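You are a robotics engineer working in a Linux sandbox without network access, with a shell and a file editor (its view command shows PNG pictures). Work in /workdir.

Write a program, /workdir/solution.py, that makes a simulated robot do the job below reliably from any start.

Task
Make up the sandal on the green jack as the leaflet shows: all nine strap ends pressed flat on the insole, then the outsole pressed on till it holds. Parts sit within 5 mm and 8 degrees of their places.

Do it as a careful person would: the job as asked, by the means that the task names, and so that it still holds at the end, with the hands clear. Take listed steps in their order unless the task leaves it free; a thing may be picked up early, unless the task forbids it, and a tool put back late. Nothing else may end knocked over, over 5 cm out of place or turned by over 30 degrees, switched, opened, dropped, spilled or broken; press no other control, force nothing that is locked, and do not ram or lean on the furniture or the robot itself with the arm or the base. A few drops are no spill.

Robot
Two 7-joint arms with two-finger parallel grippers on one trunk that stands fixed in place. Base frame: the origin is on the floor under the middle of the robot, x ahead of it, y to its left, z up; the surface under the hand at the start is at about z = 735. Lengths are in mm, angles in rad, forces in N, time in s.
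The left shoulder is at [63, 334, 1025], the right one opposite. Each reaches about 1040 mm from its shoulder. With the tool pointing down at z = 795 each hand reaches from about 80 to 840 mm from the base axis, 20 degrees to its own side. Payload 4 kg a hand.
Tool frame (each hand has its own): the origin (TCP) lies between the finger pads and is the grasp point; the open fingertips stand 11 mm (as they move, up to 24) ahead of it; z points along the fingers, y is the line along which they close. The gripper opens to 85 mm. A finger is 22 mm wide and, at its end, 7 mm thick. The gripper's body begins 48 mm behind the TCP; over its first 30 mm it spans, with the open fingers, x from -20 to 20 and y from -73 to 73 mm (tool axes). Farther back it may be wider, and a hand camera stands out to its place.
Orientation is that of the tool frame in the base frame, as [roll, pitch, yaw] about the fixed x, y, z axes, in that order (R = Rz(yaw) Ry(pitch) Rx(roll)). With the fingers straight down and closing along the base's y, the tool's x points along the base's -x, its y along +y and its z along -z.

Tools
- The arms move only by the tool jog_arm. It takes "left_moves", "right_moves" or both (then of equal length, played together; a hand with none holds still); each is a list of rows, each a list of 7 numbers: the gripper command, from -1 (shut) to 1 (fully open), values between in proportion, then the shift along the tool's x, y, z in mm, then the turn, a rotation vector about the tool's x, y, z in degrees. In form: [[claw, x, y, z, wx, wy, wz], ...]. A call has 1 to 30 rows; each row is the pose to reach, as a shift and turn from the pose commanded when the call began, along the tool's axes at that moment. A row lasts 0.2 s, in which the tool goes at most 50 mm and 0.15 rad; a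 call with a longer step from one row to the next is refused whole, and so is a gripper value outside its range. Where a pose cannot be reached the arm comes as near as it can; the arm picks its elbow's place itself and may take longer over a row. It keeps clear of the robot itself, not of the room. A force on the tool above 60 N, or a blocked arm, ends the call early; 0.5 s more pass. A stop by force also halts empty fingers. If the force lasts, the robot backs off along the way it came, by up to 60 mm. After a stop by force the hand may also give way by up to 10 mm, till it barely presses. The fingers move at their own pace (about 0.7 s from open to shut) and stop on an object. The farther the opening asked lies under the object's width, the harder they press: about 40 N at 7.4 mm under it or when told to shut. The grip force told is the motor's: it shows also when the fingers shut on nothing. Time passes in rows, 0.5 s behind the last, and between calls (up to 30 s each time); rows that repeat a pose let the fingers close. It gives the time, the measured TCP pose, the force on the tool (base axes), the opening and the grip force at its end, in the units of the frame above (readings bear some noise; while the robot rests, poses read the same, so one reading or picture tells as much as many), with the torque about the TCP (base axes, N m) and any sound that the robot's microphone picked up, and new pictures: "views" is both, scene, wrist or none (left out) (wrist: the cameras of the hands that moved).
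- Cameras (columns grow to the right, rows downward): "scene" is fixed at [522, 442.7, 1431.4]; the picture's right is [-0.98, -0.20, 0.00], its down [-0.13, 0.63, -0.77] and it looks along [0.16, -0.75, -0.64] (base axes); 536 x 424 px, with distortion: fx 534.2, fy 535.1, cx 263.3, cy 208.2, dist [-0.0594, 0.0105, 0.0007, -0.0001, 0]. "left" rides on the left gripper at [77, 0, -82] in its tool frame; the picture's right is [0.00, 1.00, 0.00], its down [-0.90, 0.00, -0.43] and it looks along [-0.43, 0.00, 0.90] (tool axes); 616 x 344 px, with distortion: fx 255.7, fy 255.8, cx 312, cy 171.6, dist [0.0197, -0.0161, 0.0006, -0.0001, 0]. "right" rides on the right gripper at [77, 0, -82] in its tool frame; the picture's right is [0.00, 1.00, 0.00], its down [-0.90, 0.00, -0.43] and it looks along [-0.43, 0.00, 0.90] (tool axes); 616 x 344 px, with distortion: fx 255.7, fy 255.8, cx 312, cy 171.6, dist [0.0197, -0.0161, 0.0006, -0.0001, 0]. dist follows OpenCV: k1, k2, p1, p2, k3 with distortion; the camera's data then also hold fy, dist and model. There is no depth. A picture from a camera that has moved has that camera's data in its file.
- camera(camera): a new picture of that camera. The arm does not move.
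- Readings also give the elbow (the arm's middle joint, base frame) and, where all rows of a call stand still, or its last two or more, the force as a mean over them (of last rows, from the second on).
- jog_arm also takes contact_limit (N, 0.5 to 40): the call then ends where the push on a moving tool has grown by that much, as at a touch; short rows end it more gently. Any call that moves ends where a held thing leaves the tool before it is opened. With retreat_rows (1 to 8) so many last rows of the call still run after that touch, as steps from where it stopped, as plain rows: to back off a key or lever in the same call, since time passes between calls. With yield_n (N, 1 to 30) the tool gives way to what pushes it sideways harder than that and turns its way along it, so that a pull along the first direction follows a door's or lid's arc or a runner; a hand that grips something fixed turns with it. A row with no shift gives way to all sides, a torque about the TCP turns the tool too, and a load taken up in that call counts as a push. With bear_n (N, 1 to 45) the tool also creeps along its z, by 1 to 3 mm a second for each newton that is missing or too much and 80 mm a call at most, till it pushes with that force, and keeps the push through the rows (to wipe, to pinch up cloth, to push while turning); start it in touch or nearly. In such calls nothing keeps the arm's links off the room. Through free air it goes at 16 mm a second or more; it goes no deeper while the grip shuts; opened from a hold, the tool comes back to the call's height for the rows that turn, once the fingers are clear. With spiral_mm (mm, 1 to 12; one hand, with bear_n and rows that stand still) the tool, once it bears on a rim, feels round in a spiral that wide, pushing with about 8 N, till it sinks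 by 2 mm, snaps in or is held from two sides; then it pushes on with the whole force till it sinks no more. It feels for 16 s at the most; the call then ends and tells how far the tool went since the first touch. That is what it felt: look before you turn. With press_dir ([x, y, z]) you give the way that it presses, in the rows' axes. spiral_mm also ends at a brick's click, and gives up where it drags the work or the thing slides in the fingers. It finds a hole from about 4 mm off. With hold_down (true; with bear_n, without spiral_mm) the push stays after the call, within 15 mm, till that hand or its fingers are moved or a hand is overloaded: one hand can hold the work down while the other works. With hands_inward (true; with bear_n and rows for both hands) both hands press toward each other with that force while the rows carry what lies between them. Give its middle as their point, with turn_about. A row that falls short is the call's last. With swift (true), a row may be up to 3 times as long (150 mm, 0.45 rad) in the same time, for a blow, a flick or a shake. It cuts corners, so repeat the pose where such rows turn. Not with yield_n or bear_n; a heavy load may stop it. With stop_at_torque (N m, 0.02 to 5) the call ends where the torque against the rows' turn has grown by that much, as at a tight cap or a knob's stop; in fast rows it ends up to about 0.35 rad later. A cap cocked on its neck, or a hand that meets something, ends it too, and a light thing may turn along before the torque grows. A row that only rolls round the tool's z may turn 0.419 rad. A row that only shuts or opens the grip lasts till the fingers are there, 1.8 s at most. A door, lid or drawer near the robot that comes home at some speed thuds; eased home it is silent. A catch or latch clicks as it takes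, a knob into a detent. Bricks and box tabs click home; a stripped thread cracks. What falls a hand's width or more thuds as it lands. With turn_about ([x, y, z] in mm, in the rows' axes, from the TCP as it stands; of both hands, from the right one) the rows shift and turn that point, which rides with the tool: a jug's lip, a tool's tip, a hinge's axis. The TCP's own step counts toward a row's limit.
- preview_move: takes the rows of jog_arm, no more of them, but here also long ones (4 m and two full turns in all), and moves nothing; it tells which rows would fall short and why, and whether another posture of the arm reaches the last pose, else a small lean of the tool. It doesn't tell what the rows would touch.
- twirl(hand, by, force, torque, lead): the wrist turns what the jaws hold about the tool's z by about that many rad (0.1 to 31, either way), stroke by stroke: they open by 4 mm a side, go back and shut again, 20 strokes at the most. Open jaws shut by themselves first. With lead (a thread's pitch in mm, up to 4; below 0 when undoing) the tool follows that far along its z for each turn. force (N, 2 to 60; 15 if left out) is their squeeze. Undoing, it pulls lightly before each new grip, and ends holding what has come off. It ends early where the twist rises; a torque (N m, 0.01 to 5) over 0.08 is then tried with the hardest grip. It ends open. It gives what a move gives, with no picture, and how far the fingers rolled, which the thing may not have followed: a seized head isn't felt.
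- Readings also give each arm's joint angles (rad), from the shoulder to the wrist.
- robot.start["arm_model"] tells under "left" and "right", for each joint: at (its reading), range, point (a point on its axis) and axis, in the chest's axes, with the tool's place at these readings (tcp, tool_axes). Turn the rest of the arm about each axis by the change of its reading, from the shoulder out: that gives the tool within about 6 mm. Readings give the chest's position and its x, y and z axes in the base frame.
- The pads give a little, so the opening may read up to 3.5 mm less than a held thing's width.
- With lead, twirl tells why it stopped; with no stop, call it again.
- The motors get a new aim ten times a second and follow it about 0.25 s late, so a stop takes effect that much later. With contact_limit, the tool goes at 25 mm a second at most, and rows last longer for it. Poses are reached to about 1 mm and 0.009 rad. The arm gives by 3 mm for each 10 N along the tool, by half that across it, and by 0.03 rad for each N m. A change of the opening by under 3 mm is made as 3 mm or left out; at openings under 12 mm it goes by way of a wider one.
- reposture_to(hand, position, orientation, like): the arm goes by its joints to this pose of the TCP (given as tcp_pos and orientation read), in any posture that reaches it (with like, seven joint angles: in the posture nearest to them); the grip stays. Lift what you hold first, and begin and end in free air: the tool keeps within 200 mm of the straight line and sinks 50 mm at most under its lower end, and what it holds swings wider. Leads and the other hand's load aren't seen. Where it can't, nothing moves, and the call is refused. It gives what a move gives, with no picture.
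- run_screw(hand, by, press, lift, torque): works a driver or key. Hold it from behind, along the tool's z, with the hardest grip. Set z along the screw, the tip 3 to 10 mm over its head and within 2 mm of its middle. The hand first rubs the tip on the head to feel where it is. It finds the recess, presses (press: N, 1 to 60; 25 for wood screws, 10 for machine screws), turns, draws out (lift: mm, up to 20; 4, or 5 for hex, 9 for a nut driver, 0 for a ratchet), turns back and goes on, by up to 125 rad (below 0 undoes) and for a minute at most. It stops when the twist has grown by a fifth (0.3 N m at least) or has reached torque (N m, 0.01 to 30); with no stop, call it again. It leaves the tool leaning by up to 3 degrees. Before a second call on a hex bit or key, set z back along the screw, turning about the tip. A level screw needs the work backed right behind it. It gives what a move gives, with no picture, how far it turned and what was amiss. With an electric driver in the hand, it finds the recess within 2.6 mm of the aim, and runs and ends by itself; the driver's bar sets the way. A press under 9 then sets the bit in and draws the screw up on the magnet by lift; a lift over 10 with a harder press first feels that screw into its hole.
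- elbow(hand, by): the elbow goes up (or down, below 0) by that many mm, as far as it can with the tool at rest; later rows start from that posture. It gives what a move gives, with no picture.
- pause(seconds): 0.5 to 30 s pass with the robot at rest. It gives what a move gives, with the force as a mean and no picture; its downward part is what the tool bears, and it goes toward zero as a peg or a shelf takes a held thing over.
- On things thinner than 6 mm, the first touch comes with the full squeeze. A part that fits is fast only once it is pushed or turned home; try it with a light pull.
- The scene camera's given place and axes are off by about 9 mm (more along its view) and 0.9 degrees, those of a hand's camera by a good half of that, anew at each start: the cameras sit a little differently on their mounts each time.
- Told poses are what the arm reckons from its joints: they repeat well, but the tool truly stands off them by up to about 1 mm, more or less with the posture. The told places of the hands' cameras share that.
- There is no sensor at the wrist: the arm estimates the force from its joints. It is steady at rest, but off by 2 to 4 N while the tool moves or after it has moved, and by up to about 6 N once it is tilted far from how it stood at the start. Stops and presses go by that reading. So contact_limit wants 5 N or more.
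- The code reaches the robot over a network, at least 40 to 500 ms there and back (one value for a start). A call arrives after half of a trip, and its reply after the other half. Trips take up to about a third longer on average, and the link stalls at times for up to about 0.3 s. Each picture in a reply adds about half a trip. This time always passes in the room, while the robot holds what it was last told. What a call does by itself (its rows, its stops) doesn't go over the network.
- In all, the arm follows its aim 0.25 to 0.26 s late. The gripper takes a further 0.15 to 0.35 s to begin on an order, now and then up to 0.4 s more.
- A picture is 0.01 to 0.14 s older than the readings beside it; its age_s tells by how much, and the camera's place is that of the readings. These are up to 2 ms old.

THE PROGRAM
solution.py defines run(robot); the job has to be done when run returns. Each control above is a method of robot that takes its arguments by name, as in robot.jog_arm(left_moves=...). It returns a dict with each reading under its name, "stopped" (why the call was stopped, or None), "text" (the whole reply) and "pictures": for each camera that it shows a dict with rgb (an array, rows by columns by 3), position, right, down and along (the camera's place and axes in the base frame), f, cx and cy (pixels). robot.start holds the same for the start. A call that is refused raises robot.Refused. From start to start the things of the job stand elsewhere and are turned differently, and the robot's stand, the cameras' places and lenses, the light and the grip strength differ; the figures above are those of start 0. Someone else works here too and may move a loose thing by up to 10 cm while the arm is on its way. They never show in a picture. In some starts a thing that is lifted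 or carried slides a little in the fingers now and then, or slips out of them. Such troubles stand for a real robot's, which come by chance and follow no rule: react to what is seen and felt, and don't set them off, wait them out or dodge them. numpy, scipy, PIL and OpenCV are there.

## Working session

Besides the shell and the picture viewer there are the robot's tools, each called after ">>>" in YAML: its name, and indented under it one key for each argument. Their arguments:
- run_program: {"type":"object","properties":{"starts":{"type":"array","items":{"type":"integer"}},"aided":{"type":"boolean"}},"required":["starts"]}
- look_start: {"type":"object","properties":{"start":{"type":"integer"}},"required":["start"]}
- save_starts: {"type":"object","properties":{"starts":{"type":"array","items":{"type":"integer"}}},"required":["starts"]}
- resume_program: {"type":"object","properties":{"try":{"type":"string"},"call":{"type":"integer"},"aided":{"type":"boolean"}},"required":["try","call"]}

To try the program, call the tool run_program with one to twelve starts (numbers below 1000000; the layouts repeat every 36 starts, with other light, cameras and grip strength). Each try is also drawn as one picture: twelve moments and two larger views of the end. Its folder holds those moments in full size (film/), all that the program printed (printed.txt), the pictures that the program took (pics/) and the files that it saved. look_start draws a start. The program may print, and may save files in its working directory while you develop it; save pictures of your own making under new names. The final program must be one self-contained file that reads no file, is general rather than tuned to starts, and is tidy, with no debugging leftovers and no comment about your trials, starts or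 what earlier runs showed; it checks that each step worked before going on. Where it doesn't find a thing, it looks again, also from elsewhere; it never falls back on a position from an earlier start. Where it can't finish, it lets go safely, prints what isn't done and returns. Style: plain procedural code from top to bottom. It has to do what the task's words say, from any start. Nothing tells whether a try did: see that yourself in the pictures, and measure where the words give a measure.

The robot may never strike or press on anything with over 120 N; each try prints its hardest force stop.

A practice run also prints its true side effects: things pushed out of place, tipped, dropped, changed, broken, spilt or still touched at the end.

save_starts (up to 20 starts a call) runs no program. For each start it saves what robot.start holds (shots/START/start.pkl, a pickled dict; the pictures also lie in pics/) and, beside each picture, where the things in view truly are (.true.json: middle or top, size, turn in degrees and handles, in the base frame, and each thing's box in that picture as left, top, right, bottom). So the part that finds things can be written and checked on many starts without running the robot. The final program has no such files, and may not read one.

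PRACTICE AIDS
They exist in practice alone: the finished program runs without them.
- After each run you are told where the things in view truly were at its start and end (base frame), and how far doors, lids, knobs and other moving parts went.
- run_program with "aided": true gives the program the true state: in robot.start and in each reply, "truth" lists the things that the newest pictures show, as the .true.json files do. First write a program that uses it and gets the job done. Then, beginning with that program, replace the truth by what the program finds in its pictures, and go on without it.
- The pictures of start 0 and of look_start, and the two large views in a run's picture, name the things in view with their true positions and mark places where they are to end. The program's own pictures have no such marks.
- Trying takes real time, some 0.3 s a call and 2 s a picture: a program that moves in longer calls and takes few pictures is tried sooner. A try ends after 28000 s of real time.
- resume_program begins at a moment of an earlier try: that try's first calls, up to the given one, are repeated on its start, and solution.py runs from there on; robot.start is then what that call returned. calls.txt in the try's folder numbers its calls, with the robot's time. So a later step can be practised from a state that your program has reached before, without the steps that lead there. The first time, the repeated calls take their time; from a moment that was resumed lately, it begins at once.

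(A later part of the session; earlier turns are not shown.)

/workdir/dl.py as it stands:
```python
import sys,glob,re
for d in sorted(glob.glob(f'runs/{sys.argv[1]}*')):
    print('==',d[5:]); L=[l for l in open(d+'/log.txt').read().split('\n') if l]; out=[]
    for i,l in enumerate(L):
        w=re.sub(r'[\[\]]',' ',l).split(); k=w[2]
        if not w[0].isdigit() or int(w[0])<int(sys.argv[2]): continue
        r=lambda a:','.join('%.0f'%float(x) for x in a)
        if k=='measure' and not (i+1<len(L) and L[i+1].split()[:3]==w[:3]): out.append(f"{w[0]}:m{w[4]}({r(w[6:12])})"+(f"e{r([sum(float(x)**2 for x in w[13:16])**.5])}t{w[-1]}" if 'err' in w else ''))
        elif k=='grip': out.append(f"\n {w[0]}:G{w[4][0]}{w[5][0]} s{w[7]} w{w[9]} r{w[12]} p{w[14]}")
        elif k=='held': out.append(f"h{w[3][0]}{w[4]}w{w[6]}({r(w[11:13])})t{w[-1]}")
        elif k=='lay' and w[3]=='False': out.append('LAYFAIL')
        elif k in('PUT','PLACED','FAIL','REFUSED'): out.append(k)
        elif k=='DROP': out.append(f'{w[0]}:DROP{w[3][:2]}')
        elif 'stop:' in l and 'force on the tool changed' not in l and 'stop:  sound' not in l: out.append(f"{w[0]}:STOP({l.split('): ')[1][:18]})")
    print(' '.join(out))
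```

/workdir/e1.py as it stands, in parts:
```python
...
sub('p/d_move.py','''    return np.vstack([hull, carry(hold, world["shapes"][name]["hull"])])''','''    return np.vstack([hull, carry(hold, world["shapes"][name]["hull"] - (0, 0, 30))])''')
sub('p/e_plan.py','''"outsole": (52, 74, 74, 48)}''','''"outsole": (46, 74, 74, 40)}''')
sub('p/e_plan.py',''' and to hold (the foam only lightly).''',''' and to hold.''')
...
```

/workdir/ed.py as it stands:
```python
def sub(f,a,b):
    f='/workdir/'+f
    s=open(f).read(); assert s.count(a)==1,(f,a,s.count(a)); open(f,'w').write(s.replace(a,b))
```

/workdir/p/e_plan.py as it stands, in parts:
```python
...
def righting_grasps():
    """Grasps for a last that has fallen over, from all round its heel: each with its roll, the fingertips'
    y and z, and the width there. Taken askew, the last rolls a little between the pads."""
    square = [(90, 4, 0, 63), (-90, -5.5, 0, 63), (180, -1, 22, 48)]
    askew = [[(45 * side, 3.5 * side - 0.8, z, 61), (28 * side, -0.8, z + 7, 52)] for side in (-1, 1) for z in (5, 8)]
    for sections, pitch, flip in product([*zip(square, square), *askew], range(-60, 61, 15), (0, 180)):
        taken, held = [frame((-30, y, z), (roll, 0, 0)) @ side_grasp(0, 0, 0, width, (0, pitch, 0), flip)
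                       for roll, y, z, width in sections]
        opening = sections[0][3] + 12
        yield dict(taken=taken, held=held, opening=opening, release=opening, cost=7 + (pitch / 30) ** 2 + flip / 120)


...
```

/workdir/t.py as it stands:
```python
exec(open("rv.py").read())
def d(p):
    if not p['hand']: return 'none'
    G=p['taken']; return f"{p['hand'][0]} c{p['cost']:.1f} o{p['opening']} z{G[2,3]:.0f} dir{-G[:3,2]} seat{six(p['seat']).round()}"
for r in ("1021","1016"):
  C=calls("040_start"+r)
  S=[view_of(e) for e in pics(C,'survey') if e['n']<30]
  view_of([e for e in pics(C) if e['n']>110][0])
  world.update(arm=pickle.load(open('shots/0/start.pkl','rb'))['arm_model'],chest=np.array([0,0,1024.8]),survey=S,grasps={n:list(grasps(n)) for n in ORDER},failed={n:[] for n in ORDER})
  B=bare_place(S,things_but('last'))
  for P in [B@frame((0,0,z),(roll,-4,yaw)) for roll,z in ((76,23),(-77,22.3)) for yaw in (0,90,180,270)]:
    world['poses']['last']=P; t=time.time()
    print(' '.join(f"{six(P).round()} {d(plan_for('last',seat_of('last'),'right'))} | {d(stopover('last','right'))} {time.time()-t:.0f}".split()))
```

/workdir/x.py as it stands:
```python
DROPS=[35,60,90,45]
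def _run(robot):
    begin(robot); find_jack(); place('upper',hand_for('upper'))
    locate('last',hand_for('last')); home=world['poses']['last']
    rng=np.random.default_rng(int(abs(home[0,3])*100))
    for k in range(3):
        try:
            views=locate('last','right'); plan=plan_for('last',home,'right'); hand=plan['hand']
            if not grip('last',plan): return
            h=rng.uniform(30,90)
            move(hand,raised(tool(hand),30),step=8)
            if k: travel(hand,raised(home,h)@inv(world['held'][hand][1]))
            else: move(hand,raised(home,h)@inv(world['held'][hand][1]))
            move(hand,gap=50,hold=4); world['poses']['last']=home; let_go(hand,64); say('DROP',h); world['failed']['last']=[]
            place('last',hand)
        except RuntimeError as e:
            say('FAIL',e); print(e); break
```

```bash
cd /workdir && export OMP_NUM_THREADS=1 OPENBLAS_NUM_THREADS=1; python - <<'E'
from ed import sub
sub('p/e_plan.py','''    askew = [[(45 * side, 3.5 * side - 0.8, z, 61), (28 * side, -0.8, z + 7, 52)] for side in (-1, 1) for z in (5, 8)]
''','''    askew = [[(46 * side, -0.8, z, 60), (28 * side, -0.8, 15, 52)] for side in (-1, 1) for z in (4.5, 7)]
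''')
E
python t.py | cut -c1-120 | awk 'NR%2'; sed -i 's/range(3)/range(2)/' x.py; ./mk.sh hook.py x.py
```

```text
[ 381. -163. 758. 76. -4. 0.] none | r c12.0 o72 z20 dir[0. 0.7 0.7] seat[ 381. -163. 771. 0. 0. 0.] 2
[ 381. -163. 758. 76. -4. 180.] none | r c12.0 o72 z20 dir[0. 0.7 0.7] seat[ 381. -163. 771. 0. 0. 0.] 2
[ 381. -163. 757. -77. -4. 0.] none | r c12.0 o72 z20 dir[ 0. -0.7 0.7] seat[ 381. -163. 771. 0. 0. 0.] 2
[ 381. -163. 757. -77. -4. 180.] none | r c12.5 o72 z20 dir[ 0. -0.7 0.7] seat[ 381. -163. 771. 0. 0. 0.] 2
[ 453. -286. 758. 76. -4. 0.] none | r c12.0 o72 z20 dir[0. 0.7 0.7] seat[ 453. -286. 771. 0. 0. 0.] 2
[ 453. -286. 758. 76. -4. 180.] none | r c12.1 o72 z20 dir[0. 0.7 0.7] seat[ 453. -286. 771. 0. 0. 0.] 2
[ 453. -286. 757. -77. -4. 0.] none | r c12.0 o72 z20 dir[ 0. -0.7 0.7] seat[ 453. -286. 771. 0. 0. 0.] 2
[ 453. -286. 757. -77. -4. 180.] none | r c12.2 o72 z21 dir[ 0.3 -0.7 0.7] seat[ 453. -286. 771. 0. 0. 0.] 1
1559 solution.py
```

>>> run_program:
  starts: [1019,1021,1014,1016]
  aided: true

```text
start 1019: the program ran to its end; ended at 613 s after 328 calls; force stops 0; side effects: pair instep strap left was pushed out of place; pair footbed left was pushed out of place; picture: runs/041_start1019/film.png
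truly, at the start (base frame, mm): moulded upper middle [496.0, -87.0, 769.0], turned -87.0 degrees; drilled last middle [682.0, -300.0, 786.0], turned 24.0 degrees; cemented insole middle [775.0, -127.0, 749.0], turned -72.0 degrees; filled outsole middle [725.0, 39.0, 742.0], turned -72.0 degrees; eighth strap end middle [464.0, -62.0, 811.0], turned to 125.0 degrees (shut 0.0, open 125.0); ninth strap end middle [528.0, -59.0, 811.0], turned to 125.0 degrees (shut 0.0, open 125.0); seventh strap end middle [462.0, -106.0, 810.0], turned to 125.0 degrees (shut 0.0, open 125.0); fifth strap end middle [482.0, -150.0, 810.0], turned to 125.0 degrees (shut 0.0, open 125.0); first strap end middle [535.0, -95.0, 810.0], turned to 125.0 degrees (shut 0.0, open 125.0); sixth strap end middle [468.0, -130.0, 810.0], turned to 125.0 degrees (shut 0.0, open 125.0); fourth strap end middle [509.0, -163.0, 810.0], turned to 125.0 degrees (shut 0.0, open 125.0); second strap end middle [536.0, -118.0, 810.0], turned to 125.0 degrees (shut 0.0, open 125.0); third strap end middle [533.0, -143.0, 810.0], turned to 125.0 degrees (shut 0.0, open 125.0); toe rest middle [574.0, 20.0, 753.0], turned 11.0 degrees; polishing cloth middle [490.0, 298.0, 755.0], its own corners [[446.0, 410.0, 738.0], [485.0, 315.0, 736.0], [601.0, 211.0, 736.0], [437.0, 328.0, 748.0]], 20% lying open
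truly, at the end (base frame, mm): moulded upper middle [622.0, -125.0, 819.0], turned 11.0 degrees; drilled last middle [620.0, -123.0, 817.0], turned 11.0 degrees; cemented insole middle [775.0, -127.0, 749.0], turned -72.0 degrees; filled outsole middle [725.0, 39.0, 742.0], turned -72.0 degrees; ninth strap end middle [590.0, -97.0, 861.0], turned to 125.0 degrees (shut 0.0, open 125.0); eighth strap end middle [603.0, -160.0, 861.0], turned to 125.0 degrees (shut 0.0, open 125.0); first strap end middle [625.0, -86.0, 860.0], turned to 125.0 degrees (shut 0.0, open 125.0); seventh strap end middle [646.0, -156.0, 860.0], turned to 125.0 degrees (shut 0.0, open 125.0); second strap end middle [648.0, -81.0, 860.0], turned to 125.0 degrees (shut 0.0, open 125.0); sixth strap end middle [669.0, -147.0, 860.0], turned to 125.0 degrees (shut 0.0, open 125.0); third strap end middle [673.0, -81.0, 860.0], turned to 125.0 degrees (shut 0.0, open 125.0); fifth strap end middle [687.0, -129.0, 860.0], turned to 125.0 degrees (shut 0.0, open 125.0); fourth strap end middle [696.0, -101.0, 860.0], turned to 125.0 degrees (shut 0.0, open 125.0); toe rest middle [574.0, 20.0, 753.0], turned 11.0 degrees; peg block middle [656.0, -308.0, 753.0], turned 27.0 degrees; rib rest middle [775.0, -126.0, 741.0], turned -72.0 degrees
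truly, parts that move: eighth strap end turns from 0 (shut) to 125 (open) degrees: 125 at the start, 125 to 125 on the way, 125 at the end; ninth strap end turns from 0 (shut) to 125 (open) degrees: 125 at the start, 125 to 125 on the way, 125 at the end; seventh strap end turns from 0 (shut) to 125 (open) degrees: 125 at the start, 125 to 125 on the way, 125 at the end; fifth strap end turns from 0 (shut) to 125 (open) degrees: 125 at the start, 125 to 125 on the way, 125 at the end; first strap end turns from 0 (shut) to 125 (open) degrees: 125 at the start, 125 to 125 on the way, 125 at the end; sixth strap end turns from 0 (shut) to 125 (open) degrees: 125 at the start, 125 to 125 on the way, 125 at the end; fourth strap end turns from 0 (shut) to 125 (open) degrees: 125 at the start, 125 to 125 on the way, 125 at the end; second strap end turns from 0 (shut) to 125 (open) degrees: 125 at the start, 125 to 125 on the way, 125 at the end

start 1021: the program ran to its end; ended at 609 s after 345 calls; force stops 0; side effects: none; picture: runs/041_start1021/film.png
truly, at the start (base frame, mm): moulded upper middle [543.0, -110.0, 781.0], turned -51.0 degrees; drilled last middle [495.0, -293.0, 786.0], turned -1.0 degrees; cemented insole middle [686.0, -417.0, 749.0], turned -63.0 degrees; filled outsole middle [765.0, -127.0, 742.0], turned -70.0 degrees; eighth strap end middle [503.0, -109.0, 823.0], turned to 125.0 degrees (shut 0.0, open 125.0); ninth strap end middle [553.0, -69.0, 823.0], turned to 125.0 degrees (shut 0.0, open 125.0); seventh strap end middle [527.0, -146.0, 822.0], turned to 125.0 degrees (shut 0.0, open 125.0); first strap end middle [580.0, -94.0, 822.0], turned to 125.0 degrees (shut 0.0, open 125.0); sixth strap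 end middle [546.0, -162.0, 822.0], turned to 125.0 degrees (shut 0.0, open 125.0); second strap end middle [594.0, -112.0, 822.0], turned to 125.0 degrees (shut 0.0, open 125.0); fifth strap end middle [569.0, -170.0, 822.0], turned to 125.0 degrees (shut 0.0, open 125.0); third strap end middle [606.0, -135.0, 822.0], turned to 125.0 degrees (shut 0.0, open 125.0); left footbed middle [558.0, -540.0, 750.0], turned -9.0 degrees; peg block middle [472.0, -293.0, 753.0], turned -1.0 degrees; fourth strap end middle [599.0, -164.0, 822.0], turned to 125.0 degrees (shut 0.0, open 125.0); rib rest middle [558.0, -540.0, 741.0], turned -9.0 degrees
truly, at the end (base frame, mm): moulded upper middle [642.0, -251.0, 819.0], turned -9.0 degrees; drilled last middle [640.0, -248.0, 817.0], turned -9.0 degrees; cemented insole middle [686.0, -417.0, 749.0], turned -63.0 degrees; filled outsole middle [765.0, -127.0, 742.0], turned -70.0 degrees; eighth strap end middle [611.0, -278.0, 861.0], turned to 125.0 degrees (shut 0.0, open 125.0); ninth strap end middle [621.0, -214.0, 861.0], turned to 125.0 degrees (shut 0.0, open 125.0); seventh strap end middle [654.0, -288.0, 860.0], turned to 125.0 degrees (shut 0.0, open 125.0); first strap end middle [658.0, -215.0, 860.0], turned to 125.0 degrees (shut 0.0, open 125.0); second strap end middle [681.0, -219.0, 860.0], turned to 125.0 degrees (shut 0.0, open 125.0); sixth strap end middle [679.0, -288.0, 860.0], turned to 125.0 degrees (shut 0.0, open 125.0); fifth strap end middle [701.0, -278.0, 860.0], turned to 125.0 degrees (shut 0.0, open 125.0); third strap end middle [705.0, -227.0, 860.0], turned to 125.0 degrees (shut 0.0, open 125.0); fourth strap end middle [720.0, -254.0, 860.0], turned to 125.0 degrees (shut 0.0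, open 125.0); toe rest middle [602.0, -127.0, 753.0], turned -14.0 degrees; peg block middle [471.0, -289.0, 753.0], turned 2.0 degrees; left footbed middle [558.0, -540.0, 750.0], turned -9.0 degrees
truly, parts that move: eighth strap end turns from 0 (shut) to 125 (open) degrees: 125 at the start, 125 to 125 on the way, 125 at the end; ninth strap end turns from 0 (shut) to 125 (open) degrees: 125 at the start, 125 to 125 on the way, 125 at the end; seventh strap end turns from 0 (shut) to 125 (open) degrees: 125 at the start, 125 to 125 on the way, 125 at the end; first strap end turns from 0 (shut) to 125 (open) degrees: 125 at the start, 125 to 125 on the way, 125 at the end; sixth strap end turns from 0 (shut) to 125 (open) degrees: 125 at the start, 125 to 125 on the way, 125 at the end; second strap end turns from 0 (shut) to 125 (open) degrees: 125 at the start, 125 to 125 on the way, 125 at the end; fifth strap end turns from 0 (shut) to 125 (open) degrees: 125 at the start, 125 to 125 on the way, 125 at the end; third strap end turns from 0 (shut) to 125 (open) degrees: 125 at the start, 125 to 125 on the way, 125 at the end

start 1014: the program ran to its end; ended at 753 s after 321 calls; force stops 0; side effects: jack last is still touched; picture: runs/041_start1014/film.png
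truly, at the start (base frame, mm): moulded upper middle [530.0, -85.0, 781.0], turned 62.0 degrees; drilled last middle [535.0, -360.0, 786.0], turned 14.0 degrees; cemented insole middle [768.0, -361.0, 749.0], turned -99.0 degrees; filled outsole middle [795.0, -67.0, 742.0], turned -107.0 degrees; fourth strap end middle [558.0, -12.0, 822.0], turned to 125.0 degrees (shut 0.0, open 125.0); third strap end middle [528.0, -18.0, 822.0], turned to 125.0 degrees (shut 0.0, open 125.0); second strap end middle [512.0, -37.0, 822.0], turned to 125.0 degrees (shut 0.0, open 125.0); fifth strap end middle [575.0, -38.0, 822.0], turned to 125.0 degrees (shut 0.0, open 125.0); first strap end middle [501.0, -58.0, 822.0], turned to 125.0 degrees (shut 0.0, open 125.0); sixth strap end middle [577.0, -63.0, 822.0], turned to 125.0 degrees (shut 0.0, open 125.0); seventh strap end middle [569.0, -86.0, 822.0], turned to 125.0 degrees (shut 0.0, open 125.0); ninth strap end middle [488.0, -92.0, 823.0], turned to 125.0 degrees (shut 0.0, open 125.0); eighth strap end middle [545.0, -123.0, 823.0], turned to 125.0 degrees (shut 0.0, open 125.0); peg block middle [513.0, -366.0, 753.0], turned 14.0 degrees; left footbed middle [569.0, -499.0, 750.0], turned -5.0 degrees; rib rest middle [568.0, -498.0, 741.0], turned -5.0 degrees
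truly, at the end (base frame, mm): moulded upper middle [631.0, -205.0, 819.0], turned -5.0 degrees; drilled last middle [216.0, 23.0, 769.0], turned -169.0 degrees; cemented insole middle [768.0, -361.0, 749.0], turned -99.0 degrees; filled outsole middle [795.0, -67.0, 742.0], turned -107.0 degrees; peg block middle [468.0, -366.0, 753.0], turned -3.0 degrees; small punch middle [493.0, 783.0, 765.0], turned -95.0 degrees; small punch middle [537.0, 779.0, 765.0], turned -95.0 degrees; medium punch middle [581.0, 775.0, 765.0], turned -95.0 degrees; punch rack middle [517.0, 801.0, 746.0], turned -95.0 degrees
truly, parts that move: fourth strap end turns from 0 (shut) to 125 (open) degrees: 125 at the start, 125 to 125 on the way, 125 at the end; third strap end turns from 0 (shut) to 125 (open) degrees: 125 at the start, 125 to 125 on the way, 125 at the end; second strap end turns from 0 (shut) to 125 (open) degrees: 125 at the start, 125 to 125 on the way, 125 at the end; fifth strap end turns from 0 (shut) to 125 (open) degrees: 125 at the start, 125 to 125 on the way, 125 at the end; first strap end turns from 0 (shut) to 125 (open) degrees: 125 at the start, 125 to 125 on the way, 125 at the end; sixth strap end turns from 0 (shut) to 125 (open) degrees: 125 at the start, 125 to 125 on the way, 125 at the end; seventh strap end turns from 0 (shut) to 125 (open) degrees: 125 at the start, 125 to 125 on the way, 125 at the end; ninth strap end turns from 0 (shut) to 125 (open) degrees: 125 at the start, 125 to 125 on the way, 125 at the end
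the last was not found

start 1016: the program ran to its end; ended at 658 s after 327 calls; force stops 0; side effects: pair footbed left was pushed out of place; picture: runs/041_start1016/film.png
truly, at the start (base frame, mm): moulded upper middle [484.0, -31.0, 781.0], turned 150.0 degrees; drilled last middle [669.0, -271.0, 786.0], turned -29.0 degrees; cemented insole middle [786.0, -222.0, 749.0], turned -83.0 degrees; filled outsole middle [679.0, 42.0, 742.0], turned -81.0 degrees; seventh strap end middle [486.0, 8.0, 822.0], turned to 125.0 degrees (shut 0.0, open 125.0); sixth strap end middle [463.0, 16.0, 822.0], turned to 125.0 degrees (shut 0.0, open 125.0); eighth strap end middle [522.0, -17.0, 823.0], turned to 125.0 degrees (shut 0.0, open 125.0); fifth strap end middle [438.0, 15.0, 822.0], turned to 125.0 degrees (shut 0.0, open 125.0); fourth strap end middle [412.0, -1.0, 822.0], turned to 125.0 degrees (shut 0.0, open 125.0); third strap end middle [416.0, -31.0, 822.0], turned to 125.0 degrees (shut 0.0, open 125.0); second strap end middle [436.0, -47.0, 822.0], turned to 125.0 degrees (shut 0.0, open 125.0); first strap end middle [456.0, -59.0, 822.0], turned to 125.0 degrees (shut 0.0, open 125.0); ninth strap end middle [489.0, -73.0, 823.0], turned to 125.0 degrees (shut 0.0, open 125.0); toe rest middle [516.0, 1.0, 753.0], turned 28.0 degrees; polishing cloth middle [522.0, 316.0, 755.0], its own corners [[487.0, 430.0, 738.0], [518.0, 333.0, 736.0], [625.0, 220.0, 736.0], [471.0, 350.0, 748.0]], 20% lying open; peg block middle [649.0, -261.0, 753.0], turned -29.0 degrees
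truly, at the end (base frame, mm): moulded upper middle [619.0, -117.0, 819.0], turned 6.0 degrees; drilled last middle [617.0, -115.0, 817.0], turned 6.0 degrees; cemented insole middle [786.0, -222.0, 749.0], turned -83.0 degrees; filled outsole middle [679.0, 42.0, 742.0], turned -81.0 degrees; ninth strap end middle [590.0, -87.0, 861.0], turned to 125.0 degrees (shut 0.0, open 125.0); eighth strap end middle [596.0, -151.0, 861.0], turned to 125.0 degrees (shut 0.0, open 125.0); first strap end middle [625.0, -78.0, 860.0], turned to 125.0 degrees (shut 0.0, open 125.0); seventh strap end middle [640.0, -150.0, 860.0], turned to 125.0 degrees (shut 0.0, open 125.0); second strap end middle [648.0, -75.0, 860.0], turned to 125.0 degrees (shut 0.0, open 125.0); sixth strap end middle [664.0, -143.0, 860.0], turned to 125.0 degrees (shut 0.0, open 125.0); third strap end middle [673.0, -77.0, 860.0], turned to 125.0 degrees (shut 0.0, open 125.0); fifth strap end middle [683.0, -127.0, 860.0], turned to 125.0 degrees (shut 0.0, open 125.0); fourth strap end middle [695.0, -99.0, 860.0], turned to 125.0 degrees (shut 0.0, open 125.0); toe rest middle [516.0, 1.0, 753.0], turned 28.0 degrees; peg block middle [652.0, -250.0, 753.0], turned -24.0 degrees; rib rest middle [614.0, -411.0, 741.0], turned 2.0 degrees
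truly, parts that move: seventh strap end turns from 0 (shut) to 125 (open) degrees: 125 at the start, 125 to 125 on the way, 125 at the end; sixth strap end turns from 0 (shut) to 125 (open) degrees: 125 at the start, 125 to 125 on the way, 125 at the end; eighth strap end turns from 0 (shut) to 125 (open) degrees: 125 at the start, 125 to 125 on the way, 125 at the end; fifth strap end turns from 0 (shut) to 125 (open) degrees: 125 at the start, 125 to 125 on the way, 125 at the end; fourth strap end turns from 0 (shut) to 125 (open) degrees: 125 at the start, 125 to 125 on the way, 125 at the end; third strap end turns from 0 (shut) to 125 (open) degrees: 125 at the start, 125 to 125 on the way, 125 at the end; second strap end turns from 0 (shut) to 125 (open) degrees: 125 at the start, 125 to 125 on the way, 125 at the end; first strap end turns from 0 (shut) to 125 (open) degrees: 125 at the start, 125 to 125 on the way, 125 at the end
```

```bash
cd /workdir && python dl.py 041 100
```

```text
== 041_start1014

 101:GrT s0.58 w46.0 r-0 p-10 106:DROP86 112:m0.14(-72,-163,52,2,-3,19)e64t75 112:m0.72(-17,-182,24,75,-4,62)e1t75 118:m0.72(-17,-182,23,76,-3,61)e2t75 
 125:GrT s0.63 w58.4 r46 p-0 hT0.49w52.4(57,-3)t60 hT0.46w52.4(-0,1)t4 hT0.42w52.4(-0,0)t4 146:m0.58(-216,176,31,0,1,2)e1t0 146:m0.60(-217,176,32,-0,0,2)e1t0 
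 151:GrT s0.61 w46.0 r0 p0 hT0.61w46.0(-0,-1)t1 hT0.53w46.0(-0,-1)t1 hT0.59w46.0(-0,0)t2 173:m0.52(7,-3,85,0,0,0)e0t0 PLACED 179:m0.62(5,0,82,-0,0,-0)e1t0 
 185:GrT s0.56 w46.0 r-0 p-10 191:DROP31 198:m0.13(-73,-164,52,2,-2,18)e104t180 198:m0.73(15,-114,31,180,0,-35)e2t180 204:m0.69(16,-113,32,180,-1,-35)e0t180 
 211:GrT s0.55 w49.1 r-0 p30 hT0.43w49.1(-180,-2)t180 hT0.44w49.1(-180,-1)t178 hT0.44w49.1(179,-1)t179 233:m0.68(-209,175,32,179,-1,-34)e2t180 
 240:GrT s0.57 w49.7 r-0 p-45 hT0.62w49.7(179,0)t180 hT0.65w49.7(0,60)t60 hT0.62w49.7(-0,60)t60 263:m0.13(-213,177,59,-4,62,6)e50t75 263:m0.64(-220,142,23,76,-4,21)e2t75 270:m0.73(-221,142,22,75,-3,21)e3t75 
 277:GlT s0.65 w59.1 r46 p-0 hF0.17w59.1(57,-3)t74 hF0.17w59.1(0,-0)t17 LAYFAIL 285:STOP(the held thing lef) PUT 293:m0.02(-222,143,22,74,-4,20)e211t178 293:m0.58(-342,48,22,-57,0,90)e162t178 300:m0.12(-345,57,23,-48,17,99)e154t178 300:m0.55(-420,-57,36,101,11,92)e243t178 306:m0.41(-422,-56,36,98,9,91)e243t178 306:m0.47(-422,-127,32,98,-5,90)e314t178 315:m0.41(-424,-125,31,94,-4,90)e313t178 315:m0.53(-506,-248,36,-52,-22,169)e443t178 321:m0.41(-501,-244,42,-52,-24,167)e438t178 321:m0.79(-402,-181,22,-80,-7,94)e370t178 FAIL
== 041_start1016

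 100:GrT s0.59 w46.1 r-0 p-10 105:DROP54 111:m0.16(40,-161,54,1,-1,-36)e97t75 111:m0.70(25,-253,25,75,-3,8)e1t75 117:m0.74(25,-253,24,75,-3,8)e2t75 
 124:GrT s0.61 w33.2 r46 p-0 125:STOP(the held thing lef) LAYFAIL PUT 135:m0.19(25,-253,23,75,-4,8)e26t75 135:m0.72(25,-228,24,76,-3,6)e2t75 
 143:GrT s0.58 w34.4 r46 p-0 144:STOP(the held thing lef) LAYFAIL PUT 154:m0.15(27,-230,27,70,-2,5)e28t85 154:m0.66(23,-204,26,85,-4,6)e2t85 
 161:GrT s0.68 w63.1 r90 p-29 hT0.46w63.1(85,-4)t85 hT0.53w63.1(85,-4)t85 hT0.46w63.1(85,-4)t85 182:m0.42(-179,-146,26,83,-8,7)e3t75 182:m0.65(-178,-144,23,75,-3,8)e2t75 
 189:GrT s0.59 w56.4 r46 p-0 hT0.58w51.7(57,-1)t57 hT0.50w51.7(0,0)t2 hT0.50w51.7(-0,-0)t2 210:m0.59(-181,-149,31,-0,1,-7)e2t0 210:m0.59(-181,-149,31,-0,1,-7)e2t0 
 215:GrT s0.57 w45.6 r0 p0 hT0.57w45.6(-0,-1)t1 hT0.50w45.6(-0,-0)t2 hT0.51w45.6(0,1)t3 239:m0.51(7,-2,85,1,0,-0)e2t0 PLACED 245:m0.61(6,1,82,-0,-0,-1)e2t0 
 252:GrT s0.58 w45.6 r0 p0 258:DROP76 264:m0.15(40,-164,57,-5,-2,-39)e63t75 264:m0.72(17,-215,25,75,-4,-7)e1t75 270:m0.73(18,-215,24,75,-3,-8)e2t75 
 277:GrT s0.64 w54.7 r46 p-0 hT0.40w51.7(57,0)t59 hT0.49w51.7(-0,1)t1 hT0.55w51.7(0,-0)t1 298:m0.59(-180,-145,31,-0,1,-7)e3t0 298:m0.59(-180,-145,31,-0,1,-6)e3t0 
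 305:GrT s0.57 w46.1 r0 p0 hT0.58w46.1(-0,-2)t0 hT0.50w46.1(-0,-0)t2 hT0.51w46.1(0,1)t3 327:m0.60(5,0,82,-0,-0,-1)e2t0 327:m0.52(7,-2,85,1,0,-0)e1t0 PLACED
== 041_start1019

 102:GrT s0.59 w45.6 r-0 p-10 107:DROP51 113:m0.13(30,-187,48,-4,-2,12)e58t75 113:m0.75(57,-230,25,76,-4,74)e1t75 119:m0.71(57,-231,25,76,-4,74)e1t75 
 126:GrT s0.64 w63.2 r90 p-29 hT0.40w63.2(76,-2)t75 hT0.40w63.2(76,-4)t75 hT0.47w63.2(76,-3)t75 147:m0.55(-143,-128,28,79,-5,74)e3t75 147:m0.68(-143,-128,24,76,-3,73)e2t75 
 152:GrT s0.61 w56.7 r46 p-0 hT0.45w53.1(58,-2)t62 hT0.44w53.1(0,1)t5 hT0.44w53.1(0,-0)t5 174:m0.64(-142,-123,33,0,1,-10)e1t0 
 181:GrT s0.54 w45.6 r0 p0 hT0.60w45.6(0,-1)t1 hT0.57w45.6(-0,0)t2 hT0.55w45.6(-0,-0)t1 204:m0.60(6,-0,82,-1,0,0)e1t0 204:m0.55(6,-2,85,1,0,1)e1t0 PLACED 210:m0.60(5,0,82,-0,0,0)e1t0 210:m0.60(5,0,82,-0,0,0)e1t0 
 215:GrT s0.55 w46.0 r-0 p-10 221:DROP64 227:m0.11(31,-188,48,-8,-2,12)e113t180 227:m0.66(102,-271,33,-180,-1,-3)e3t180 233:m0.70(103,-272,32,180,-0,-3)e2t180 
 240:GrT s0.66 w49.6 r-0 p-45 hT0.60w49.6(179,0)t180 hT0.59w49.6(-0,60)t60 hT0.51w49.6(1,60)t60 264:m0.08(-142,-125,60,7,59,53)e50t75 264:m0.74(-127,-157,24,75,-3,71)e1t75 270:m0.70(-127,-158,25,76,-4,71)e1t75 
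 276:GrT s0.60 w58.8 r46 p-0 hT0.55w51.2(58,5)t56 hT0.51w51.2(0,0)t3 hT0.54w51.2(0,-0)t2 300:m0.64(-145,-128,32,0,0,-12)e1t0 
 307:GrT s0.56 w45.6 r0 p0 hT0.60w45.6(0,-1)t0 hT0.59w45.6(0,0)t2 hT0.55w45.6(0,-0)t2 328:m0.59(6,0,82,-0,-0,-0)e1t0 328:m0.55(6,-2,85,1,0,0)e1t0 PLACED
== 041_start1021
102:DROP47 108:m0.11(-129,-67,51,-1,-3,8)e62t78 108:m0.76(-70,-73,31,78,14,-33)e2t78 114:m0.70(-70,-73,32,78,14,-33)e1t78 
 121:GrT s0.62 w59.2 r46 p-0 hT0.59w52.0(61,17)t62 hT0.49w52.0(0,-0)t1 hT0.48w52.0(0,-0)t1 145:m0.68(-266,43,32,-0,-0,9)e1t0 
 152:GrT s0.55 w46.0 r0 p0 hT0.60w46.0(-0,-1)t0 hT0.56w46.0(0,-0)t2 hT0.56w46.0(-0,0)t2 173:m0.57(7,-2,84,0,0,0)e1t0 PLACED 179:m0.65(5,0,82,-0,-0,-1)e1t0 
 186:GrT s0.55 w45.6 r0 p0 192:DROP83 198:m0.10(-131,-66,55,-1,1,8)e115t180 198:m0.73(-92,-171,32,-180,-1,72)e1t180 204:m0.74(-92,-171,32,179,0,72)e1t180 
 211:GrT s0.59 w49.6 r-0 p-45 hT0.59w49.6(179,-1)t180 hT0.60w49.6(-0,59)t60 hT0.60w49.6(0,60)t61 235:m0.12(-266,45,61,-4,58,127)e43t75 235:m0.71(-243,53,23,75,-3,152)e2t75 241:m0.70(-243,53,23,75,-3,152)e2t75 
 247:GrT s0.58 w56.0 r46 p-0 hT0.54w51.6(58,1)t59 hT0.47w51.6(0,0)t2 hT0.51w51.6(0,-1)t2 270:m0.69(-266,46,32,-0,-1,10)e0t0 
 275:GrT s0.61 w45.6 r-0 p-10 276:STOP(the held thing lef) LAYFAIL PUT 286:m0.09(-262,48,36,3,-8,10)e34t75 286:m0.79(-248,20,23,76,-3,49)e1t75 
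 293:GrT s0.64 w56.0 r46 p-0 hT0.60w51.2(58,0)t58 hT0.50w51.6(1,-0)t1 hT0.51w51.2(-0,-0)t1 315:m0.70(-265,43,32,-0,-0,8)e1t0 
 322:GrT s0.60 w46.0 r-0 p-10 hT0.59w46.0(-0,-1)t0 hT0.60w46.0(-0,-0)t1 hT0.53w46.0(0,0)t2 345:m0.57(7,-2,84,1,1,0)e1t0 PLACED
```

```bash
cd /workdir && ls && cat mk.sh && wc -l p/*.py && cat p/g_place.py
```

```text
__pycache__
a.txt
ba.py
calall.py
cam.py
cl.py
dl.py
e1.py
e2.py
e3.py
ed.py
f.sh
fit.py
g.sh
hook.py
hook2.py
jack.pkl
jack_cam.pkl
jack_tcp.pkl
kin.py
layouts.pkl
lg.sh
lib0.py
mcal.py
mjack.py
mk.sh
mklay.py
mlast.py
mlast2.py
mont.py
mupper.py
o0.txt
o1.txt
off.py
p
p_025
p_026
p_030
p_033
p_039
parts.pkl
parts2.pkl
pics
plantest.py
refit.py
res.py
resume.py
runs
rv.py
shots
solution.py
src
start0
straps.pkl
sv.py
t.py
t1.py
t2.py
t3.py
t4.py
t4_0.pkl
t4_1.pkl
t4s.py
t5.py
t6.py
t7.py
t_cal.py
t_cal2.py
t_cross.py
t_cross2.py
t_cross3.py
t_last.py
t_out.py
t_post.py
t_pred.py
t_press.py
t_rose.py
t_slip.py
t_wb.py
t_wb2.py
t_wb3.py
truth.py
tt.py
upper.pkl
v
x.py
#!/bin/bash
cd /workdir; cat p/*.py "$@" > solution.py; python -m py_compile solution.py && wc -l solution.py
   69 p/a_head.py
  224 p/b_shapes.py
  317 p/c_see.py
  189 p/d_move.py
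  134 p/e_plan.py
  132 p/f_find.py
  212 p/g_place.py
  132 p/h_press.py
   45 p/i_run.py
 1454 total
# ---------------------------------------------------------------------------- placing

# How far a part may be off its seat: sideways, in height, and in angle. The outsole draws the insole along.
FITS = {"upper": (3.0, 2.5, 4.0), "last": (2.5, 2.0, 3.5), "insole": (1.5, 2.5, 3.0), "outsole": (4.2, 3.5, 5.0)}
# How freely one picture may correct the way a part sits in the hand.
IN_HAND = {"upper": FREE, "last": (8, 1, 1, 0.3, 2, 1), "insole": (8, 1, 1, 1, 2, 2), "outsole": (8, 2, 0.5, 0.1, 2, 3)}
DETOUR = 7  # how awkward it counts to set a part down on the way


def seated(name, allowance):
    error = inv(seat_of(name)) @ world["poses"][name]
    return all(np.array([norm(error[:2, 3]), abs(error[2, 3]), norm(turn_of(error))]) < np.multiply(FITS[name], allowance))


def let_go(hand, opening):
    world["held"].pop(hand, None)
    move(hand, gap=opening, hold=4)
    move(hand, drawn_off(tool(hand), 45), step=12)


def holding(hand):
    return gap_of(hand) > 0.5 * JAWS[world["held"][hand][0]][0] and world["reading"][hand + "_grasp_force"] > 2


def grip(name, grasp):
    """Shuts the hand on a part, if it is still seen in its place. Tells whether it is held."""
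    hand, shape, pose = grasp["hand"], world["shapes"][name], world["poses"][name]
    park(other(hand))
    if not travel(hand, drawn_off(pose @ grasp["taken"], 45), gap=grasp["opening"]):
        return False
    score, pose = refine(shape, pose, [snap(hand)], (1, 1, 0.5, 0.1, 0.1, 0.3), COARSE, things_but(name))
    if score < 0.7 * SURE[name]:
        return False
    goal = grounded(name, pose) @ grasp["taken"]
    settle(hand, drawn_off(goal, 30))
    for _ in range(2):
        if move(hand, goal, step=5, hold=1, contact_limit=7):
            break
    if apart(tool(hand), goal)[0] < 4:
        if not move(hand, gap=JAWS[name][3], hold=5):
            move(hand, hold=3)
        world["held"][hand] = name, inv(grasp["held"]) @ grasp["taken"] @ inv(tool(hand)) @ pose
        if holding(hand) and gap_of(hand) < grasp["release"] - 5:
            return True
    let_go(hand, grasp["opening"])
    return False


def slips(shape, pose, view, others):
    """The poses that suit the view best, of those into which a held part may have slid or swung."""
    pads, across, up = carry(view["tool"], (0, 0, 15)), view["tool"][:3, 1], pose[:3, 2]
    sinks = (0, 5, 10) if np.ptp(shape["hull"][:, 2]) > 30 else [0]
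    edges = edges_seen(shape, pose, eye_of(view)[:3, 3], others)
    edges, field, found = edges[::1 + len(edges) // 150], edge_field(view["tone"], 2.5), []
    for along, sink, swing, yaw in product(range(-15, 16, 3), sinks, range(-28, 29, 4), range(-21, 22, 3)):
        shift = along * np.cross(across, up) - sink * up
        guess = twist(pads + shift, swing * across + yaw * up) @ frame(-pads) @ pose
        _, pixels, normals = edge_pixels(view, carry(guess, edges))
        if len(pixels):
            score = (sample(field, pixels) * doubled(normals)).sum() / (len(pixels) + 30)
            found.append((score * (1 - norm((along, sink, swing, yaw)) / 150), guess))
    return [guess for _, guess in sorted(found, key=lambda match: -match[0])[:12]]


def look_at_held(hand):
    """Measures how the part sits between the fingers. Tells whether it was seen there."""
    name, hold = world["held"][hand]
    if not holding(hand):
        return False
    squeezed = name == "outsole" and gap_of(hand) < 56
    shape = outsole_shape(gap_of(hand) / 60) if squeezed else world["shapes"][name]
    shape = dict(shape, spots=np.zeros((0, 3)))  # at a slant, glare hides the colour
    view, others = snap(hand), things_but(name)

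    def match(guess):
        return refine(shape, guess, [view], IN_HAND[name], (8, 8, 6, 4, 3, 2, 2, 1.5), others)

    score, pose = best_of([match(tool(hand) @ hold @ frame((x, 0, 0))) for x in ((0, -7, 7) if name in SOLES else [0])])
    guesses = slips(shape, tool(hand) @ hold, view, others) if score < 1.2 * SURE[name] else []
    score, pose = best_of([(score, pose), *[slip for slip in map(match, guesses) if slip[0] > score + 0.15]])
    if score > 0.6 * SURE[name]:
        world["held"][hand] = name, inv(tool(hand)) @ pose
    return score > 0.6 * SURE[name]


def hover(hand, pose):
    """Carries the held part to above the work, over a pose of the tool. Tells whether it is seen in the hand there."""
    return travel(hand, aloft(hand, pose, burden(hand))) and look_at_held(hand)


def lay(hand, seat):
    """Lifts the held part and sets it down on a seat. Tells whether it got there."""
    name = world["held"][hand][0]

    def over(height):
        return raised(seat, height) @ inv(world["held"][hand][1])

    if not move(hand, raised(tool(hand), 30), step=8) or not (hover(hand, tool(hand)) or holding(hand)):
        return False
    for _ in range(3):
        goal = over(35)
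        if not hover(hand, goal):
            return False
        if max(apart(goal, over(35))) < 6:
            break
    for attempt in range(3):
        if tool(hand)[2, 3] > over(65)[2, 3]:
            move(hand, over(65), step=25)
        move(hand, over(35), step=10, hold=1, contact_limit=8)
        if not look_at_held(hand):
            return False
        settle(hand, over(32), contact_limit=8)
        move(hand, over(8), step=5, contact_limit=6 + 2 * attempt)
        if name == "outsole" and look_at_held(hand):  # the foam may shift as it springs back
            settle(hand, over(8), contact_limit=8)
        if apart(tool(hand), over(8))[0] < 3:
            move(hand, over(-4), step=2, contact_limit=5)
        elif name == "last" and attempt:
            move(hand, hold=10, bear_n=10, spiral_mm=4, press_dir=(-tool(hand)[2, :3]).tolist())
        if tool(hand)[2, 3] < over(4.5)[2, 3]:
            world["poses"][name] = seat
            return True
        move(hand, raised(tool(hand), 30), step=10)
    return False


def put_back(hand):
    """Sets what the hand still holds down where it was taken from."""
    name, hold = world["held"][hand]
    move(hand, hold=4)
    back = world["poses"][name] @ inv(hold)
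    if holding(hand) and travel(hand, raised(back, 30)):
        move(hand, raised(back, -10), step=3, contact_limit=6)
    let_go(hand, max(JAWS[name][1], gap_of(hand) + 10))


def slide(hand, seat):
    """Slides the held part onto its seat without lifting it."""
    name = world["held"][hand][0]
    look_at_held(hand)
    pose = tool(hand) @ world["held"][hand][1]
    goal = pose @ flattened(inv(pose) @ seat) @ inv(world["held"][hand][1])
    move(hand, goal, step=1.5, hold=2, contact_limit=12)
    settle(hand, goal, contact_limit=8)
    world["poses"][name] = tool(hand) @ world["held"][hand][1]


def stopover(name, favoured):
    """The plan that sets a part on the bare table, to take it anew there: upright, or else as it lies.
    A last that is upside down cannot be turned all the way: it is set on its toe, to tip over from there."""
    pose, spot = world["poses"][name], bare_place(world["survey"], things_but(name))
    for turn in (frame(angles=(0, 60 * (pose[2, 2] < -0.5), 0)), frame(-pose[:3, 3]) @ pose):
        lie = raised(turn, 4 - carry(turn, world["shapes"][name]["hull"])[:, 2].min())
        plan = easiest([plan_for(name, spot @ frame(angles=(0, 0, yaw)) @ lie, favoured) for yaw in range(0, 360, 60)])
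        if plan["hand"]:
            break
    return dict(plan, cost=plan["cost"] + DETOUR)


def bring(name, plan, views):
    """Carries a plan out, if its hand is the one that has just seen the part."""
    hand = plan["hand"]
    if hand is None:
        raise RuntimeError(f"the {name} lies where no hand can take it")
    if hand != views[0]["hand"]:
        return
    error = inv(plan["seat"]) @ world["poses"][name]
    if not grip(name, plan):
        world["failed"][name].append(plan["taken"])
    elif name == "insole" and norm(error[:3, 3]) < 15 and abs(error[2, 3]) < 3 and norm(turn_of(error)[:2]) < 3.5:
        slide(hand, plan["seat"])
        let_go(hand, plan["release"])
    elif lay(hand, plan["seat"]):
        let_go(hand, plan["release"])
    else:
        put_back(hand)


def place(name, hand, allowance=1.0):
    """Brings a part to its seat, and again till it is seen to sit there. Returns the hand that did it."""
    for attempt in range(9):
        views = locate(name, hand)
        hand = views[0]["hand"]
        if seated(name, allowance + attempt / 10):
            if name == "last":
                world["poses"]["upper"] = measure("upper", world["poses"]["upper"], views)[1]
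            return hand
        plan = plan_for(name, seat_of(name), hand)
        if plan["cost"] > DETOUR:
            plan = easiest([plan, stopover(name, hand)])
        bring(name, plan, views)
        hand = plan["hand"]
    raise RuntimeError(f"the {name} does not sit on its seat")


def free_sole(name):
    """Lays a sole within easy reach first, where the work on the jack would bar the way to it."""
    hand, views = None, None
    for _ in range(5):
        now = world["poses"]
        world["poses"] = dict(now, upper=seat_of("upper"), last=seat_of("last"))
        later = plan_for(name, raised(now["jack"] @ SEATS[name], 20 * (name == "outsole")))
        world["poses"] = now
        plan = later if later["cost"] < DETOUR else easiest([later, stopover(name, hand)])
        if plan is later:
            return
        if views:
            bring(name, plan, views)
        hand = plan["hand"]
        views = locate(name, hand)
```

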